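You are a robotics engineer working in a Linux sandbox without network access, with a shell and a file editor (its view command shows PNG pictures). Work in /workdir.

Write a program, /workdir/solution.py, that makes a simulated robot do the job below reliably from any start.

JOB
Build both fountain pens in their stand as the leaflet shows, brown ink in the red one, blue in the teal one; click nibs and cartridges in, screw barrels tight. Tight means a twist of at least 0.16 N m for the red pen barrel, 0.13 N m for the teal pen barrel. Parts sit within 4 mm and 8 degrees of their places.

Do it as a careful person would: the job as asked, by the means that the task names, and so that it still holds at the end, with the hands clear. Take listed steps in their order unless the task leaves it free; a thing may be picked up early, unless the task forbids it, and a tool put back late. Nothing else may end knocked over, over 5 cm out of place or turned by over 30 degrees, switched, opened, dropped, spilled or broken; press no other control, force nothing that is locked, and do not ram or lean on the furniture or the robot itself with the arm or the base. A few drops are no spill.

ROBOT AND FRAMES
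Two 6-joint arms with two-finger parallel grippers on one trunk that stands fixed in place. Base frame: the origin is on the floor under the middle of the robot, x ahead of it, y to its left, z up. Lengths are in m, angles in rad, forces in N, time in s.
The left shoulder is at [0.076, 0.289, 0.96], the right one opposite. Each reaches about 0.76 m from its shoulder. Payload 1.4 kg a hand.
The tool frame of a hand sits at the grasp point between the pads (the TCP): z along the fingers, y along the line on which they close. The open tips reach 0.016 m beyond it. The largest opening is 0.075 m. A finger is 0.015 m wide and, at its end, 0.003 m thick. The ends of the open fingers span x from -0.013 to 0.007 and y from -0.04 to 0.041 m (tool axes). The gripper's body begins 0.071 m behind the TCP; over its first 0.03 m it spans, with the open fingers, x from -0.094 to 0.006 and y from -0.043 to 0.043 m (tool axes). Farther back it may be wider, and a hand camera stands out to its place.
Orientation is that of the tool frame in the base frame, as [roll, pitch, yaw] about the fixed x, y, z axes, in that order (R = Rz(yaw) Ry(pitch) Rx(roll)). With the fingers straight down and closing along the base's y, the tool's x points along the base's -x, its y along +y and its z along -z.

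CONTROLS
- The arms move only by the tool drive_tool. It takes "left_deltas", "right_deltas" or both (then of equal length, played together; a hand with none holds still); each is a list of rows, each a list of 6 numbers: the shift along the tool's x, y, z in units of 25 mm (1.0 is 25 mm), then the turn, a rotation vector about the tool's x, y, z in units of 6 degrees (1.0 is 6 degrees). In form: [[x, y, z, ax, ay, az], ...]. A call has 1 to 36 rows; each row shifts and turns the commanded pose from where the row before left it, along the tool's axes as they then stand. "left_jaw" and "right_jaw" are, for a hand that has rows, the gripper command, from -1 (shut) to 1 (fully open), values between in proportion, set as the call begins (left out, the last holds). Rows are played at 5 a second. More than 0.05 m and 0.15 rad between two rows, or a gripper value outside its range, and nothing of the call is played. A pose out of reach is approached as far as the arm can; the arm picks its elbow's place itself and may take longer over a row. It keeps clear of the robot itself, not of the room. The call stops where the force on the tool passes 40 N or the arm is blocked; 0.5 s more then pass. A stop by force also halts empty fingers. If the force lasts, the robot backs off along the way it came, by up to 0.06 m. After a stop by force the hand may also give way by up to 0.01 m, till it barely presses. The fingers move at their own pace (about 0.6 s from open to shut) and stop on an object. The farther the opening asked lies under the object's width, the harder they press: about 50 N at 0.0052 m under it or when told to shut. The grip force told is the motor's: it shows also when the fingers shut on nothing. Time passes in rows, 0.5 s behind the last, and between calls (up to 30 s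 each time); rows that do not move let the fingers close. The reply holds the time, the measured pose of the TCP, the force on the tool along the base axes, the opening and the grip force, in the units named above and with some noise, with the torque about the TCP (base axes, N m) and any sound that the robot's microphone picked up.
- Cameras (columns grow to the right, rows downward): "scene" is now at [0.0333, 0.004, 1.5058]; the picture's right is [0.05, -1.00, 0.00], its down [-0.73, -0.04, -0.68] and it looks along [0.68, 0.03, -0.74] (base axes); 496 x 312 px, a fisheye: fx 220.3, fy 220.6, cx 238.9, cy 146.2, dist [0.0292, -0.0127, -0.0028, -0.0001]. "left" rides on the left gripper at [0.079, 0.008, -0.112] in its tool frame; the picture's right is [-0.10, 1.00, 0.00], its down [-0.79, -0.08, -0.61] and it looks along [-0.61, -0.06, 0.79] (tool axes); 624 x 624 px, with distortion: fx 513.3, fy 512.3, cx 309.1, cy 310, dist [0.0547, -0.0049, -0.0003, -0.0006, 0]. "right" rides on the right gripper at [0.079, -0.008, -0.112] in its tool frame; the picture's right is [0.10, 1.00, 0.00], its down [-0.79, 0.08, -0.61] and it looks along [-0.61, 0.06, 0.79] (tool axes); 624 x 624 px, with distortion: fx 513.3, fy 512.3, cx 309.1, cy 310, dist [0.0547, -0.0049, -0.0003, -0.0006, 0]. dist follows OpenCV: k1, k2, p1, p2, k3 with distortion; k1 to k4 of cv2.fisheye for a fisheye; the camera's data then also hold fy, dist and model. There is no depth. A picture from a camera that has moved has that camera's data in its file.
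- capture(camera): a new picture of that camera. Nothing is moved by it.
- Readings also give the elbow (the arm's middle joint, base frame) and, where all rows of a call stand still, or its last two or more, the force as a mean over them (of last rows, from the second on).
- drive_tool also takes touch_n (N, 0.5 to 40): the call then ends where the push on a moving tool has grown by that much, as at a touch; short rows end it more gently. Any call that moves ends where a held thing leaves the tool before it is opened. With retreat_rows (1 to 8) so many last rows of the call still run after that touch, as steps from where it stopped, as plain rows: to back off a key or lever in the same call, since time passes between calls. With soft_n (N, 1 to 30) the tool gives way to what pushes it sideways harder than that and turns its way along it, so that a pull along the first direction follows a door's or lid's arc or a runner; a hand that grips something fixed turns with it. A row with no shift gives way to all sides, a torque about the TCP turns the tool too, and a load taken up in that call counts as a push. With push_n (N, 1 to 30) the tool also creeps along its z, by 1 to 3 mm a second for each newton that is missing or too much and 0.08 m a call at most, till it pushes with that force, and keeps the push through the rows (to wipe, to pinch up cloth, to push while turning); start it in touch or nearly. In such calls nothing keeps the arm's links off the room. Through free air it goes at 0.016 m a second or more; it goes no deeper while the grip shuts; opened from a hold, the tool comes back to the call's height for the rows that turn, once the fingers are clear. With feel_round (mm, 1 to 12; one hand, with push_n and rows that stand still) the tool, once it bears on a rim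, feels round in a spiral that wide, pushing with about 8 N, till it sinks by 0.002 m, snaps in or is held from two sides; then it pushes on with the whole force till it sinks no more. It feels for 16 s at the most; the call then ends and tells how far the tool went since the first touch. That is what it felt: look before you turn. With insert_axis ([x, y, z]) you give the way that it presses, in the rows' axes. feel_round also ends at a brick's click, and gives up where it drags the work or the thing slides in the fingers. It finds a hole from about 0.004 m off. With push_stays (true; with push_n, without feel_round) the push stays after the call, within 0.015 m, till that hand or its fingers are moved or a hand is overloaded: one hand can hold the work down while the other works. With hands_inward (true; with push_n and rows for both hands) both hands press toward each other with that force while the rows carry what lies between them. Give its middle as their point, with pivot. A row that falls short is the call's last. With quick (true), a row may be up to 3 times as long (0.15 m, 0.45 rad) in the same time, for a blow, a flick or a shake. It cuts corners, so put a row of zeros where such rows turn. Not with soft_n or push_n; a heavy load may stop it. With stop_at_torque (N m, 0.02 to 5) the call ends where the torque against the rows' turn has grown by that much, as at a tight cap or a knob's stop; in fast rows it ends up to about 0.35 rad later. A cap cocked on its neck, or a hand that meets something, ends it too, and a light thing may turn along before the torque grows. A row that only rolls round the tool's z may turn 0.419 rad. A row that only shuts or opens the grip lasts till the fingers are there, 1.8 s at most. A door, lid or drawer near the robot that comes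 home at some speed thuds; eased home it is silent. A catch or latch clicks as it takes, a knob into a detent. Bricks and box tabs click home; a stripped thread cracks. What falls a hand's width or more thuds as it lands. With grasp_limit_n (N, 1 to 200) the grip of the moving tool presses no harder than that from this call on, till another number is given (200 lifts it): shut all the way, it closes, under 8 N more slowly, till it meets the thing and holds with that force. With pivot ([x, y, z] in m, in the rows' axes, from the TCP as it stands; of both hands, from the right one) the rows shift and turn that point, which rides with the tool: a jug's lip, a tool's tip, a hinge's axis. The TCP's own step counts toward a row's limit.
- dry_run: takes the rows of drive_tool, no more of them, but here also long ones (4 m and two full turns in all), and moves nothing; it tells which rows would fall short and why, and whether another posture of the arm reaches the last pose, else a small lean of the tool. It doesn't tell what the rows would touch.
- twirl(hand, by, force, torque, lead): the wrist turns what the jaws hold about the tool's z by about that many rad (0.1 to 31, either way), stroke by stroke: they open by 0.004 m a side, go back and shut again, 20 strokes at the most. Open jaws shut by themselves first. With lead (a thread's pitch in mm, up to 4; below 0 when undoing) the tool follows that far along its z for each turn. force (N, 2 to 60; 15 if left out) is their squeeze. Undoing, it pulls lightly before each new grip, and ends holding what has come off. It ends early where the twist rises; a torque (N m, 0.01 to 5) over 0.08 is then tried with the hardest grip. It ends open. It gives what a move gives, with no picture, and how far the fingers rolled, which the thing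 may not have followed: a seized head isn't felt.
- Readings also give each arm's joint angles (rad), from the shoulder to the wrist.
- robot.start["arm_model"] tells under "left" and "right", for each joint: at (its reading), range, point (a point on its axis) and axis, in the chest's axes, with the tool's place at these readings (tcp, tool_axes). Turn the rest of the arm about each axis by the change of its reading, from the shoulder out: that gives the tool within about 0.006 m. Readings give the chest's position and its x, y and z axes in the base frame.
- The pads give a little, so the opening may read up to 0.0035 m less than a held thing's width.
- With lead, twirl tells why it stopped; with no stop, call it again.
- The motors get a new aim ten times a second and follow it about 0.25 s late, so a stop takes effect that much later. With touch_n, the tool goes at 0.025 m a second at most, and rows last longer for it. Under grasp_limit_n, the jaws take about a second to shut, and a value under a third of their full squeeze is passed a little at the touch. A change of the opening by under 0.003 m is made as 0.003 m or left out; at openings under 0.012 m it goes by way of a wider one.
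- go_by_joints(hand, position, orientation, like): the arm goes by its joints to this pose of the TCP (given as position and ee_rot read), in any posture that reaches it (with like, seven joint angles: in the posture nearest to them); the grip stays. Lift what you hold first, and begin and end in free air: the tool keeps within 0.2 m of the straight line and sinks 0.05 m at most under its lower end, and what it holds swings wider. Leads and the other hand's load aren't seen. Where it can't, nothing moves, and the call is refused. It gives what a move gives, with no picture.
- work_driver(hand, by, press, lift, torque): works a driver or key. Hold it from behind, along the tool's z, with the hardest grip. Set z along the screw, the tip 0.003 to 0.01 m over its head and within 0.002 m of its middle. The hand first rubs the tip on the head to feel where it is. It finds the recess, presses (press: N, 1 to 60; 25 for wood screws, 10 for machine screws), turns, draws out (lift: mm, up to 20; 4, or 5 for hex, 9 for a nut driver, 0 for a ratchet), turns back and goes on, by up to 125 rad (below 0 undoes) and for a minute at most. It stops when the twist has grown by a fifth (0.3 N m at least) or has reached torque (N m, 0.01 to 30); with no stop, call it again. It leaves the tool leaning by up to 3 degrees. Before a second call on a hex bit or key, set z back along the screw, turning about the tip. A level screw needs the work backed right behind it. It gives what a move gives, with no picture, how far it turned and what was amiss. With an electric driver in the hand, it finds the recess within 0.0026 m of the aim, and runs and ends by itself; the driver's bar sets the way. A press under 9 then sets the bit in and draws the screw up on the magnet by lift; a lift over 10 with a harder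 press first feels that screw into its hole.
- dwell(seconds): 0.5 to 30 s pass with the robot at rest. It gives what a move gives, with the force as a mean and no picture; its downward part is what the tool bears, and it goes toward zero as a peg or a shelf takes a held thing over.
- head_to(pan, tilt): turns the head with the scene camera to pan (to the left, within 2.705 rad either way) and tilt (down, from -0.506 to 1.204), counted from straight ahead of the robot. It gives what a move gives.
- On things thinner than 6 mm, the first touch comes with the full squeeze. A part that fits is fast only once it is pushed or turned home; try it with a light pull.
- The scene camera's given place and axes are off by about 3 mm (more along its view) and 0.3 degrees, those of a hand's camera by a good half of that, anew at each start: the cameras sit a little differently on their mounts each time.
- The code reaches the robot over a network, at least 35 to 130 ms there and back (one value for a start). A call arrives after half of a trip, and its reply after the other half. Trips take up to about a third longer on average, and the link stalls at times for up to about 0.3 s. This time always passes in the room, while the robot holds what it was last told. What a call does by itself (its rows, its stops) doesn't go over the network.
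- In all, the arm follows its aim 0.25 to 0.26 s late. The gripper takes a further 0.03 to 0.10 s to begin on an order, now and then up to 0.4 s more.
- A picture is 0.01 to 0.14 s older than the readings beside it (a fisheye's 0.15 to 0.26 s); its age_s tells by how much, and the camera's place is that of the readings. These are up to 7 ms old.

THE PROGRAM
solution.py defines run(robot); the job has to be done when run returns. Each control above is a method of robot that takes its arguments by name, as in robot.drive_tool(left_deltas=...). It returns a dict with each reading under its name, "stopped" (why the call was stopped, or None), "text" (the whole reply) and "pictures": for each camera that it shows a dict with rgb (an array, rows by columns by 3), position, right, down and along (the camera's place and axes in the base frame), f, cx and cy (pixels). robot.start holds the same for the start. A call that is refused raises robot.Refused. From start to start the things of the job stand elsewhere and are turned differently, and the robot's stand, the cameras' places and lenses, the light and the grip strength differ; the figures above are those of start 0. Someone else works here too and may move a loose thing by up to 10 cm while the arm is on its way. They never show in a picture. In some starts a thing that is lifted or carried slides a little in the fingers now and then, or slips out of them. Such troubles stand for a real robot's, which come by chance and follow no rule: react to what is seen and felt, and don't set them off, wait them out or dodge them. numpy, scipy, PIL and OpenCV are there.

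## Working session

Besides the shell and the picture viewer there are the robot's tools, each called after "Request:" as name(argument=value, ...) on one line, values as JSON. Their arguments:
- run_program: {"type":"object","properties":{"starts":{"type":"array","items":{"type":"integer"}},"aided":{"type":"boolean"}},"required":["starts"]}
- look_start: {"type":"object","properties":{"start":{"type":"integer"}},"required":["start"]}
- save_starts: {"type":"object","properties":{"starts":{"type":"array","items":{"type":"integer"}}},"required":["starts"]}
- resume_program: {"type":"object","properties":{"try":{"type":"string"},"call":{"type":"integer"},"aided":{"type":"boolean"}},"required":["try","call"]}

Start 0 reads:
t: 0.0
left_position: [0.3245, 0.0911, 0.966]
left_ee_rot: [3.134, 0.017, 3.131]
left_ft_force: [-0.8, 0.1, -0.9]
left_torque: [0.03, 0.02, 0.02]
left_finger_gap: 0.0749
left_grasp_force: 0.0
left_joint angles: [0.604, 0.382, 0.0, 1.422, 1.328, 1.587, 0.593]
left_elbow: [0.157, 0.2329, 1.2051]
right_position: [0.3469, -0.19, 0.9656]
right_ee_rot: [3.128, 0.012, -3.131]
right_ft_force: [0.8, 0.3, -0.1]
right_torque: [0.02, -0.01, 0.03]
right_finger_gap: 0.0749
right_grasp_force: 0.0
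right_joint angles: [0.318, 0.281, 0.0, 1.559, 1.286, 1.56, 0.307]
right_elbow: [0.149, -0.2711, 1.214]
chest position: [-0.0002, 0.0001, 0.9601]
chest axes: [[1.0, 0.0, 0.0], [0.0, 1.0, 0.0], [0.0, 0.0, 1.0]]
head pan, tilt: [0.051, 0.826]
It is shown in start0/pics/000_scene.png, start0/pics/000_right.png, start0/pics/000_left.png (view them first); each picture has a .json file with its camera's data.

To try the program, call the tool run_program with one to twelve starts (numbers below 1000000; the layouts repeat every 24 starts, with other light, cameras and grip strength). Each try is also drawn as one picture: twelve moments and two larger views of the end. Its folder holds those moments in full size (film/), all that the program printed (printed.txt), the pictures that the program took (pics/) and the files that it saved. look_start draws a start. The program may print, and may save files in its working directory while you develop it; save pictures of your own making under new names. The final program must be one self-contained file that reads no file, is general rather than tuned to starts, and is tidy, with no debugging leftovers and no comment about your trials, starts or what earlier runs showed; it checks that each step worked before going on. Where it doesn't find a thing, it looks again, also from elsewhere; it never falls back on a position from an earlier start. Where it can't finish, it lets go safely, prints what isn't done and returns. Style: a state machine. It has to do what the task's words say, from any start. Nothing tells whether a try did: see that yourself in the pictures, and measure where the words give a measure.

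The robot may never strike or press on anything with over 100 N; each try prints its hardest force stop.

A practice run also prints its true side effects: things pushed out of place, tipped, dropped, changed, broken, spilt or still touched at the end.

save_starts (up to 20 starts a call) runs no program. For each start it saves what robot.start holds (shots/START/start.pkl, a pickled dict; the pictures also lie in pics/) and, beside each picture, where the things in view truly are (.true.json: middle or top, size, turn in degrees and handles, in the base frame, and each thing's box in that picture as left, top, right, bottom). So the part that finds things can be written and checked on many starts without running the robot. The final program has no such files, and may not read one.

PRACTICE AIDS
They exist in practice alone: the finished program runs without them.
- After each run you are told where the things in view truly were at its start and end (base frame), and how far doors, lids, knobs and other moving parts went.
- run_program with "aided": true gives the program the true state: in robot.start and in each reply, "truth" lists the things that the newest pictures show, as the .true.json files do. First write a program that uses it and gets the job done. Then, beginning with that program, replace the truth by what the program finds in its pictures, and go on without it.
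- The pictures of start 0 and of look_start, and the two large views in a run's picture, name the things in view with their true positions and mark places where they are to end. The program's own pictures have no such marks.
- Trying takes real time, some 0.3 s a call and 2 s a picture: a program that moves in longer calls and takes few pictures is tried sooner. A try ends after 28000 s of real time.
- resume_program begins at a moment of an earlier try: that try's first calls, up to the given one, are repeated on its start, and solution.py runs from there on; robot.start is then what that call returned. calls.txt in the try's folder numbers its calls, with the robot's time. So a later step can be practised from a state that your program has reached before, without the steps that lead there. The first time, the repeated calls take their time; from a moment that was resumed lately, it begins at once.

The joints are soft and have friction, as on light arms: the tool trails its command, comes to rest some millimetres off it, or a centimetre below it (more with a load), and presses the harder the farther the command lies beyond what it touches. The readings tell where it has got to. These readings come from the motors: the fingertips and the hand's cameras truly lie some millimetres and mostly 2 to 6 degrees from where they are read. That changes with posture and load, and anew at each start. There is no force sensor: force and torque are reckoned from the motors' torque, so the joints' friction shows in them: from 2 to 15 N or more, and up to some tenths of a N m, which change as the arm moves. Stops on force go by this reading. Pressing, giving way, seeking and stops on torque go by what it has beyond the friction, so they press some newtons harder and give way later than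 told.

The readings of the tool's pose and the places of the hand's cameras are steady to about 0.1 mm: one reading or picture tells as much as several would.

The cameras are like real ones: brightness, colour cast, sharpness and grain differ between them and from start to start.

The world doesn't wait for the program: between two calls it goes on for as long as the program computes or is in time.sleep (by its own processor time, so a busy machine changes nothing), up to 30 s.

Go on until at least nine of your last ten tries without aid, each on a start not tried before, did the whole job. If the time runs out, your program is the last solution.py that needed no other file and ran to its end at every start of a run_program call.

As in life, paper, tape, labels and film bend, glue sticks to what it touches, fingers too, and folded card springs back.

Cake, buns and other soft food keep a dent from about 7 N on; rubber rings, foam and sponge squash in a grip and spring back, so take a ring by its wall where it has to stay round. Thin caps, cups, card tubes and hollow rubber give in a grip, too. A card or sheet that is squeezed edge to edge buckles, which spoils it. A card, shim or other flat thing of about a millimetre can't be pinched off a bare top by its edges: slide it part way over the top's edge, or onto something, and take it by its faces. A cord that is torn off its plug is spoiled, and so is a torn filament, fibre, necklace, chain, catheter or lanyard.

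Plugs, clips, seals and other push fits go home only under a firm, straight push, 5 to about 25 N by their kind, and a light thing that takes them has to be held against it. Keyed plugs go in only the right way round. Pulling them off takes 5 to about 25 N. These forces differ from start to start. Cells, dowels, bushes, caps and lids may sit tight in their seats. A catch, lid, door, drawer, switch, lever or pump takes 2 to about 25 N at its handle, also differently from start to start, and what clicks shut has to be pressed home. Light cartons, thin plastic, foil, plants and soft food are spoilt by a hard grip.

```bash
cd /workdir; ls -laR . | head -50; nproc; free -g; python3 -c "import cv2, numpy, scipy; print(cv2.__version__, numpy.__version__, scipy.__version__)"; python3 --version; for f in start0/pics/*.json; do echo $f; cat $f; echo; done
```

```text
.:
total 16
drwxr-xr-x  4 agent agent 4096 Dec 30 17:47 .
drwxr-xr-x 22 root  root  4096 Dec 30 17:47 ..
drwxr-xr-x  2 agent agent 4096 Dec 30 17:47 pics
drwxr-xr-x  3 agent agent 4096 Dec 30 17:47 start0

./pics:
total 8
drwxr-xr-x 2 agent agent 4096 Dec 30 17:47 .
drwxr-xr-x 4 agent agent 4096 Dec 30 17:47 ..

./start0:
total 12
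drwxr-xr-x 3 agent agent 4096 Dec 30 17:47 .
drwxr-xr-x 4 agent agent 4096 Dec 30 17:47 ..
drwxr-xr-x 2 agent agent 4096 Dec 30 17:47 pics

./start0/pics:
total 1240
drwxr-xr-x 2 agent agent   4096 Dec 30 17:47 .
drwxr-xr-x 3 agent agent   4096 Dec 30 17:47 ..
-rw-r--r-- 1 agent agent    279 Jan  1  1970 000_left.json
-rw-r--r-- 1 agent agent 503240 Jan  1  1970 000_left.png
-rw-r--r-- 1 agent agent    276 Jan  1  1970 000_right.json
-rw-r--r-- 1 agent agent 502860 Jan  1  1970 000_right.png
-rw-r--r-- 1 agent agent    274 Jan  1  1970 000_scene.json
-rw-r--r-- 1 agent agent 240069 Jan  1  1970 000_scene.png
2
               total        used        free      shared  buff/cache   available
Mem:               3           0           3           0           0           3
Swap:              0           0           0
4.12.0 2.3.5 1.16.1
Python 3.13.15
start0/pics/000_left.json
{"position": [0.2444, 0.0992, 1.0777], "right": [0.1071, 0.9942, 0.0108], "down": [0.7759, -0.0904, 0.6243], "along": [0.6217, -0.0585, -0.7811], "f": 513.3, "cx": 309.1, "cy": 310.0, "fy": 512.3, "dist": [0.0547, -0.0049, -0.0003, -0.0006, 0], "model": "radial", "age_s": 0.048}
start0/pics/000_right.json
{"position": [0.2664, -0.2008, 1.0761], "right": [-0.1086, 0.994, 0.0147], "down": [0.7793, 0.0759, 0.622], "along": [0.6171, 0.079, -0.7829], "f": 513.3, "cx": 309.1, "cy": 310.0, "fy": 512.3, "dist": [0.0547, -0.0049, -0.0003, -0.0006, 0], "model": "radial", "age_s": 0.042}
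start0/pics/000_scene.json
{"position": [0.0333, 0.004, 1.5058], "right": [0.0502, -0.9987, 0.0], "down": [-0.7344, -0.0369, -0.6777], "along": [0.6768, 0.034, -0.7353], "f": 220.3, "cx": 238.9, "cy": 146.2, "fy": 220.6, "dist": [0.0292, -0.0127, -0.0028, -0.0001], "model": "fisheye", "age_s": 0.243}
```

View /workdir/start0/pics/000_scene.png

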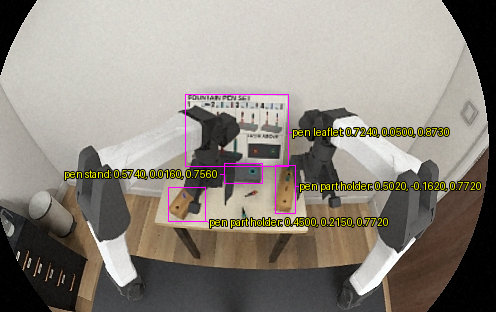

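View /workdir/start0/pics/000_left.png

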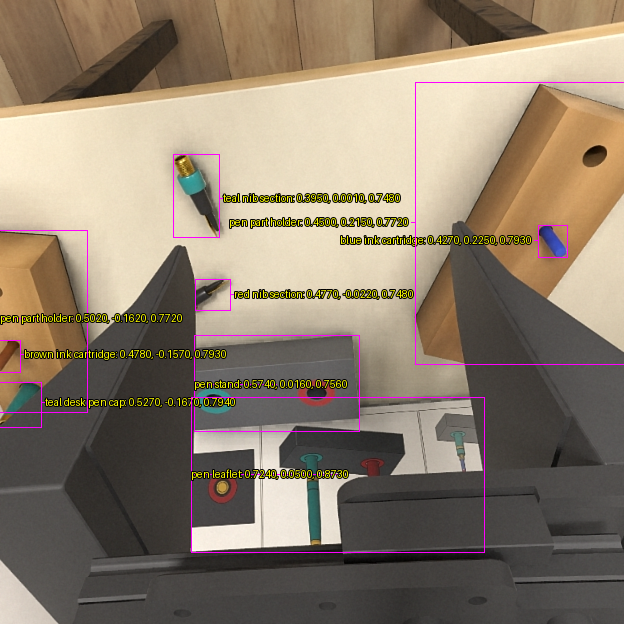

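View /workdir/start0/pics/000_right.png

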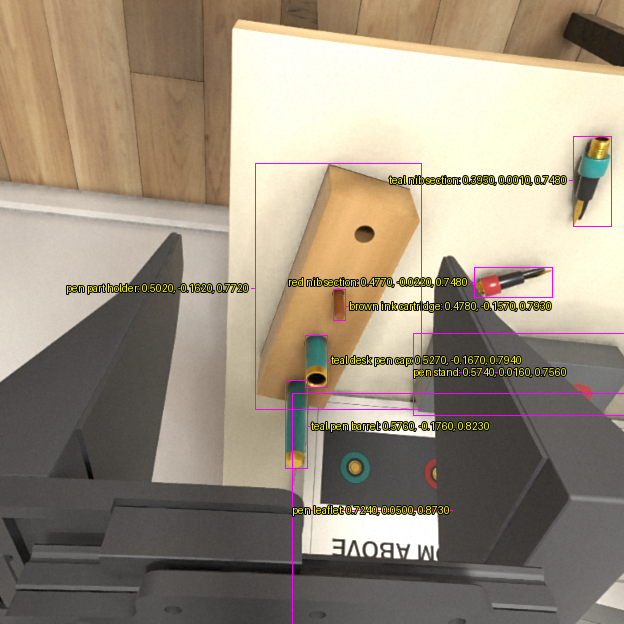

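Request:
save_starts(starts=[0,1,2,3,4,5,6,7,8,9,10,11])

```text
shots/0: start.pkl, pics/000_scene.true.json, pics/000_right.true.json, pics/000_left.true.json
shots/1: start.pkl, pics/000_scene.true.json, pics/000_right.true.json, pics/000_left.true.json
shots/2: start.pkl, pics/000_scene.true.json, pics/000_right.true.json, pics/000_left.true.json
shots/3: start.pkl, pics/000_scene.true.json, pics/000_right.true.json, pics/000_left.true.json
shots/4: start.pkl, pics/000_scene.true.json, pics/000_right.true.json, pics/000_left.true.json
shots/5: start.pkl, pics/000_scene.true.json, pics/000_right.true.json, pics/000_left.true.json
shots/6: start.pkl, pics/000_scene.true.json, pics/000_right.true.json, pics/000_left.true.json
shots/7: start.pkl, pics/000_scene.true.json, pics/000_right.true.json, pics/000_left.true.json
shots/8: start.pkl, pics/000_scene.true.json, pics/000_right.true.json, pics/000_left.true.json
shots/9: start.pkl, pics/000_scene.true.json, pics/000_right.true.json, pics/000_left.true.json
shots/10: start.pkl, pics/000_scene.true.json, pics/000_right.true.json, pics/000_left.true.json
shots/11: start.pkl, pics/000_scene.true.json, pics/000_right.true.json, pics/000_left.true.json
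```

Request:
look_start(start=1)

```text
t: 0.0
left_position: [0.2729, 0.4461, 1.0128]
left_ee_rot: [3.133, -0.025, -3.128]
left_ft_force: [1.1, -0.5, 0.6]
left_torque: [0.03, -0.01, -0.01]
left_finger_gap: 0.075
left_grasp_force: 0.1
left_joint angles: [-0.508, 0.112, 0.0, 1.583, 1.464, 1.59, -0.494]
left_elbow: [0.1031, 0.3239, 1.222]
right_position: [0.2886, -0.1695, 0.997]
right_ee_rot: [3.122, 0.007, -3.133]
right_ft_force: [0.4, -0.5, -0.5]
right_torque: [0.01, -0.01, 0.01]
right_finger_gap: 0.075
right_grasp_force: 0.1
right_joint angles: [0.44, 0.101, 0.0, 1.651, 1.375, 1.555, 0.431]
right_elbow: [0.1018, -0.2802, 1.223]
chest position: [-0.0001, 0.0, 0.96]
chest axes: [[1.0, 0.0, 0.0], [0.0, 1.0, 0.0], [0.0, 0.0, 1.0]]
head pan, tilt: [0.496, 1.033]
pictures: runs/002_start1/pics/000_scene.png, runs/002_start1/pics/000_right.png, runs/002_start1/pics/000_left.png
```

```bash
cd /workdir; ls shots/0 shots/0/pics; cat shots/0/pics/000_scene.true.json; echo; cat shots/0/pics/000_left.true.json; echo; cat shots/0/pics/000_right.true.json; python3 -c "
import pickle
d=pickle.load(open('shots/0/start.pkl','rb'))
for k,v in d.items():
    if k=='pictures':
        for c,p in v.items(): print(c,{a:(b if a!='rgb' else b.shape) for a,b in p.items()})
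    else: print(k,':',v)
"
```

```text
shots/0:
pics
start.pkl

shots/0/pics:
000_left.json
000_left.png
000_left.true.json
000_right.json
000_right.png
000_right.true.json
000_scene.json
000_scene.png
000_scene.true.json
{"time_s": 0.0, "things": [{"name": "pen stand", "centre": [0.574, 0.016, 0.756], "size": [0.16, 0.075, 0.032], "yaw": -91.0, "tilt": 0, "foot_top_z": [0.74, 0.772], "box": [224, 163, 262, 183]}, {"name": "teal desk pen cap", "centre": [0.527, -0.167, 0.794], "size": [0.016, 0.016, 0.06], "yaw": -11.0, "tilt": 0, "foot_top_z": [0.764, 0.824]}, {"name": "red nib section", "centre": [0.477, -0.022, 0.748], "size": [0.016, 0.016, 0.062], "yaw": -153.0, "tilt": 90, "foot_top_z": [0.738, 0.757]}, {"name": "brown ink cartridge", "centre": [0.478, -0.157, 0.793], "size": [0.007, 0.007, 0.038], "yaw": -11.0, "tilt": 0, "foot_top_z": [0.774, 0.812]}, {"name": "teal nib section", "centre": [0.395, 0.001, 0.748], "size": [0.016, 0.016, 0.062], "yaw": 10.0, "tilt": 90, "foot_top_z": [0.74, 0.756]}, {"name": "blue ink cartridge", "centre": [0.427, 0.225, 0.793], "size": [0.007, 0.007, 0.038], "yaw": -23.0, "tilt": 0, "foot_top_z": [0.774, 0.812]}, {"name": "teal pen barrel", "centre": [0.576, -0.176, 0.823], "size": [0.016, 0.016, 0.074], "yaw": -11.0, "tilt": 0, "foot_top_z": [0.786, 0.86]}, {"name": "pen part holder", "centre": [0.502, -0.162, 0.772], "size": [0.19, 0.06, 0.065], "yaw": -11.0, "tilt": 0, "foot_top_z": [0.74, 0.805], "box": [275, 165, 295, 213]}, {"name": "pen part holder", "centre": [0.45, 0.215, 0.772], "size": [0.19, 0.06, 0.065], "yaw": -23.0, "tilt": 0, "foot_top_z": [0.74, 0.805], "box": [168, 187, 205, 221]}, {"name": "pen leaflet", "centre": [0.724, 0.05, 0.873], "size": [0.42, 0.193, 0.265], "yaw": -90.0, "tilt": 0, "foot_top_z": [0.74, 1.005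], "box": [185, 94, 288, 166]}]}
{"time_s": 0.0, "things": [{"name": "pen stand", "centre": [0.574, 0.016, 0.756], "size": [0.16, 0.075, 0.032], "yaw": -91.0, "tilt": 0, "foot_top_z": [0.74, 0.772], "box": [194, 335, 359, 431]}, {"name": "teal desk pen cap", "centre": [0.527, -0.167, 0.794], "size": [0.016, 0.016, 0.06], "yaw": -11.0, "tilt": 0, "foot_top_z": [0.764, 0.824], "box": [-3, 382, 41, 427]}, {"name": "red nib section", "centre": [0.477, -0.022, 0.748], "size": [0.016, 0.016, 0.062], "yaw": -153.0, "tilt": 90, "foot_top_z": [0.738, 0.757], "box": [195, 279, 230, 310]}, {"name": "brown ink cartridge", "centre": [0.478, -0.157, 0.793], "size": [0.007, 0.007, 0.038], "yaw": -11.0, "tilt": 0, "foot_top_z": [0.774, 0.812], "box": [-8, 340, 20, 372]}, {"name": "teal nib section", "centre": [0.395, 0.001, 0.748], "size": [0.016, 0.016, 0.062], "yaw": 10.0, "tilt": 90, "foot_top_z": [0.74, 0.756], "box": [173, 154, 219, 237]}, {"name": "blue ink cartridge", "centre": [0.427, 0.225, 0.793], "size": [0.007, 0.007, 0.038], "yaw": -23.0, "tilt": 0, "foot_top_z": [0.774, 0.812], "box": [538, 225, 567, 257]}, {"name": "teal pen barrel", "centre": [0.576, -0.176, 0.823], "size": [0.016, 0.016, 0.074], "yaw": -11.0, "tilt": 0, "foot_top_z": [0.786, 0.86]}, {"name": "pen part holder", "centre": [0.502, -0.162, 0.772], "size": [0.19, 0.06, 0.065], "yaw": -11.0, "tilt": 0, "foot_top_z": [0.74, 0.805], "box": [-10, 230, 87, 412]}, {"name": "pen part holder", "centre": [0.45, 0.215, 0.772], "size": [0.19, 0.06, 0.065], "yaw": -23.0, "tilt": 0, "foot_top_z": [0.74, 0.805], "box": [415, 82, 630, 364]}, {"name": "pen leaflet", "centre": [0.724, 0.05, 0.873], "size": [0.42, 0.193, 0.265], "yaw": -90.0, "tilt": 0, "foot_top_z": [0.74, 1.005], "box": [191, 397, 484, 552]}]}
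{"time_s": 0.0, "things": [{"name": "pen stand", "centre": [0.574, 0.016, 0.756], "size": [0.16, 0.075, 0.032], "yaw": -91.0, "tilt": 0, "foot_top_z": [0.74, 0.772], "box": [413, 333, 628, 415]}, {"name": "teal desk pen cap", "centre": [0.527, -0.167, 0.794], "size": [0.016, 0.016, 0.06], "yaw": -11.0, "tilt": 0, "foot_top_z": [0.764, 0.824], "box": [305, 335, 327, 387]}, {"name": "red nib section", "centre": [0.477, -0.022, 0.748], "size": [0.016, 0.016, 0.062], "yaw": -153.0, "tilt": 90, "foot_top_z": [0.738, 0.757], "box": [474, 267, 552, 297]}, {"name": "brown ink cartridge", "centre": [0.478, -0.157, 0.793], "size": [0.007, 0.007, 0.038], "yaw": -11.0, "tilt": 0, "foot_top_z": [0.774, 0.812], "box": [333, 289, 345, 320]}, {"name": "teal nib section", "centre": [0.395, 0.001, 0.748], "size": [0.016, 0.016, 0.062], "yaw": 10.0, "tilt": 90, "foot_top_z": [0.74, 0.756], "box": [573, 136, 611, 226]}, {"name": "blue ink cartridge", "centre": [0.427, 0.225, 0.793], "size": [0.007, 0.007, 0.038], "yaw": -23.0, "tilt": 0, "foot_top_z": [0.774, 0.812]}, {"name": "teal pen barrel", "centre": [0.576, -0.176, 0.823], "size": [0.016, 0.016, 0.074], "yaw": -11.0, "tilt": 0, "foot_top_z": [0.786, 0.86], "box": [285, 380, 307, 468]}, {"name": "pen part holder", "centre": [0.502, -0.162, 0.772], "size": [0.19, 0.06, 0.065], "yaw": -11.0, "tilt": 0, "foot_top_z": [0.74, 0.805], "box": [255, 163, 421, 409]}, {"name": "pen part holder", "centre": [0.45, 0.215, 0.772], "size": [0.19, 0.06, 0.065], "yaw": -23.0, "tilt": 0, "foot_top_z": [0.74, 0.805]}, {"name": "pen leaflet", "centre": [0.724, 0.05, 0.873], "size": [0.42, 0.193, 0.265], "yaw": -90.0, "tilt": 0, "foot_top_z": [0.74, 1.005], "box": [292, 393, 633, 633]}]}stopped : None
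text : t: 0.0
left_position: [0.3245, 0.0911, 0.966]
left_ee_rot: [3.134, 0.017, 3.131]
left_ft_force: [-0.8, 0.1, -0.9]
left_torque: [0.03, 0.02, 0.02]
left_finger_gap: 0.0749
left_grasp_force: 0.0
left_joint angles: [0.604, 0.382, 0.0, 1.422, 1.328, 1.587, 0.593]
left_elbow: [0.157, 0.2329, 1.2051]
right_position: [0.3469, -0.19, 0.9656]
right_ee_rot: [3.128, 0.012, -3.131]
right_ft_force: [0.8, 0.3, -0.1]
right_torque: [0.02, -0.01, 0.03]
right_finger_gap: 0.0749
right_grasp_force: 0.0
right_joint angles: [0.318, 0.281, 0.0, 1.559, 1.286, 1.56, 0.307]
right_elbow: [0.149, -0.2711, 1.214]
chest position: [-0.0002, 0.0001, 0.9601]
chest axes: [[1.0, 0.0, 0.0], [0.0, 1.0, 0.0], [0.0, 0.0, 1.0]]
head pan, tilt: [0.051, 0.826]
t : 0.0
left_position : [0.3245, 0.0911, 0.966]
left_ee_rot : [3.134, 0.017, 3.131]
left_ft_force : [-0.8, 0.1, -0.9]
left_torque : [0.03, 0.02, 0.02]
left_finger_gap : 0.0749
left_grasp_force : 0.0
left_joint angles : [0.604, 0.382, 0.0, 1.422, 1.328, 1.587, 0.593]
left_elbow : [0.157, 0.2329, 1.2051]
right_position : [0.3469, -0.19, 0.9656]
right_ee_rot : [3.128, 0.012, -3.131]
right_ft_force : [0.8, 0.3, -0.1]
right_torque : [0.02, -0.01, 0.03]
right_finger_gap : 0.0749
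right_grasp_force : 0.0
right_joint angles : [0.318, 0.281, 0.0, 1.559, 1.286, 1.56, 0.307]
right_elbow : [0.149, -0.2711, 1.214]
chest position : [-0.0002, 0.0001, 0.9601]
chest axes : [[1.0, 0.0, 0.0], [0.0, 1.0, 0.0], [0.0, 0.0, 1.0]]
head pan, tilt : [0.051, 0.826]
scene {'position': array([0.0333, 0.004 , 1.5058]), 'right': array([ 0.0502, -0.9987,  0.    ]), 'down': array([-0.7344, -0.0369, -0.6777]), 'along': array([ 0.6768,  0.034 , -0.7353]), 'f': 220.3, 'cx': 238.9, 'cy': 146.2, 'fy': 220.6, 'dist': array([ 0.0292, -0.0127, -0.0028, -0.0001]), 'model': 'fisheye', 'age_s': 0.243, 'rgb': (312, 496, 3)}
right {'position': array([ 0.2664, -0.2008,  1.0761]), 'right': array([-0.1086,  0.994 ,  0.0147]), 'down': array([0.7793, 0.0759, 0.622 ]), 'along': array([ 0.6171,  0.079 , -0.7829]), 'f': 513.3, 'cx': 309.1, 'cy': 310.0, 'fy': 512.3, 'dist': array([ 0.0547, -0.0049, -0.0003, -0.0006,  0.    ]), 'model': 'radial', 'age_s': 0.042, 'rgb': (624, 624, 3)}
left {'position': array([0.2444, 0.0992, 1.0777]), 'right': array([0.1071, 0.9942, 0.0108]), 'down': array([ 0.7759, -0.0904,  0.6243]), 'along': array([ 0.6217, -0.0585, -0.7811]), 'f': 513.3, 'cx': 309.1, 'cy': 310.0, 'fy': 512.3, 'dist': array([ 0.0547, -0.0049, -0.0003, -0.0006,  0.    ]), 'model': 'radial', 'age_s': 0.048, 'rgb': (624, 624, 3)}
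arm_model : {'left': {'at': [0.60336, 0.38153, 0.0, 1.42175, 1.32872, 1.58668, 0.59359], 'range': [[-2.58309, 3.01942], [-1.53589, 2.05949], [0.0, 0.0], [0.03491, 3.05433], [-1.53589, 1.53589], [0.03491, 3.10669], [-2.05949, 2.05949]], 'point': [[0.06, 0.3, -0.0409], [0.0765, 0.2886, 0.0], [0.0765, 0.2886, 0.0], [0.1574, 0.2329, 0.245], [0.3651, 0.0897, 0.247], [0.3982, 0.0669, 0.1734], [0.3663, 0.0896, 0.1377]], 'axis': [[0.0, 0.0, -1.0], [0.5674, 0.8234, 0.0], [0.0, 0.0, 0.0], [0.5674, 0.8234, 0.0], [0.5674, 0.8234, 0.0], [0.8234, -0.5674, 0.0097], [-0.017, -0.0075, 0.9998]], 'slides': [False, False, False, False, False, False, False], 'tcp': [0.3245, 0.091, 0.006], 'tool_axes': [[-0.9998, 0.0097, -0.0169], [0.0096, 0.9999, 0.0077], [0.017, 0.0075, -0.9998]]}, 'right': {'at': [0.31765, 0.28082, 0.0, 1.55893, 1.28631, 1.56032, 0.30648], 'range': [[-2.58309, 3.01942], [-1.53589, 2.05949], [0.0, 0.0], [0.03491, 3.05433], [-1.53589, 1.53589], [0.03491, 3.10669], [-2.05949, 2.05949]], 'point': [[0.06, -0.3, -0.0409], [0.079, -0.2937, 0.0], [0.079, -0.2937, 0.0], [0.1485, -0.2709, 0.2537], [0.388, -0.1921, 0.2464], [0.4266, -0.1794, 0.173], [0.3895, -0.1912, 0.1371]], 'axis': [[0.0, 0.0, 1.0], [-0.3124, 0.95, 0.0], [0.0, 0.0, 0.0], [-0.3124, 0.95, 0.0], [-0.3124, 0.95, 0.0], [-0.9498, -0.3124, -0.0155], [0.0115, 0.0148, -0.9998]], 'slides': [False, False, False, False, False, False, False], 'tcp': [0.347, -0.1898, 0.0056], 'tool_axes': [[-0.9999, -0.0112, -0.0116], [-0.0114, 0.9998, 0.0147], [0.0115, 0.0148, -0.9998]]}}
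```

Request:
save_starts(starts=[12,13,14,15,16,17,18,19,20,21,22,23])

```text
shots/12: start.pkl, pics/000_scene.true.json, pics/000_right.true.json, pics/000_left.true.json
shots/13: start.pkl, pics/000_scene.true.json, pics/000_right.true.json, pics/000_left.true.json
shots/14: start.pkl, pics/000_scene.true.json, pics/000_right.true.json, pics/000_left.true.json
shots/15: start.pkl, pics/000_scene.true.json, pics/000_right.true.json, pics/000_left.true.json
shots/16: start.pkl, pics/000_scene.true.json, pics/000_right.true.json, pics/000_left.true.json
shots/17: start.pkl, pics/000_scene.true.json, pics/000_right.true.json, pics/000_left.true.json
shots/18: start.pkl, pics/000_scene.true.json, pics/000_right.true.json, pics/000_left.true.json
shots/19: start.pkl, pics/000_scene.true.json, pics/000_right.true.json, pics/000_left.true.json
shots/20: start.pkl, pics/000_scene.true.json, pics/000_right.true.json, pics/000_left.true.json
shots/21: start.pkl, pics/000_scene.true.json, pics/000_right.true.json, pics/000_left.true.json
shots/22: start.pkl, pics/000_scene.true.json, pics/000_right.true.json, pics/000_left.true.json
shots/23: start.pkl, pics/000_scene.true.json, pics/000_right.true.json, pics/000_left.true.json
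```

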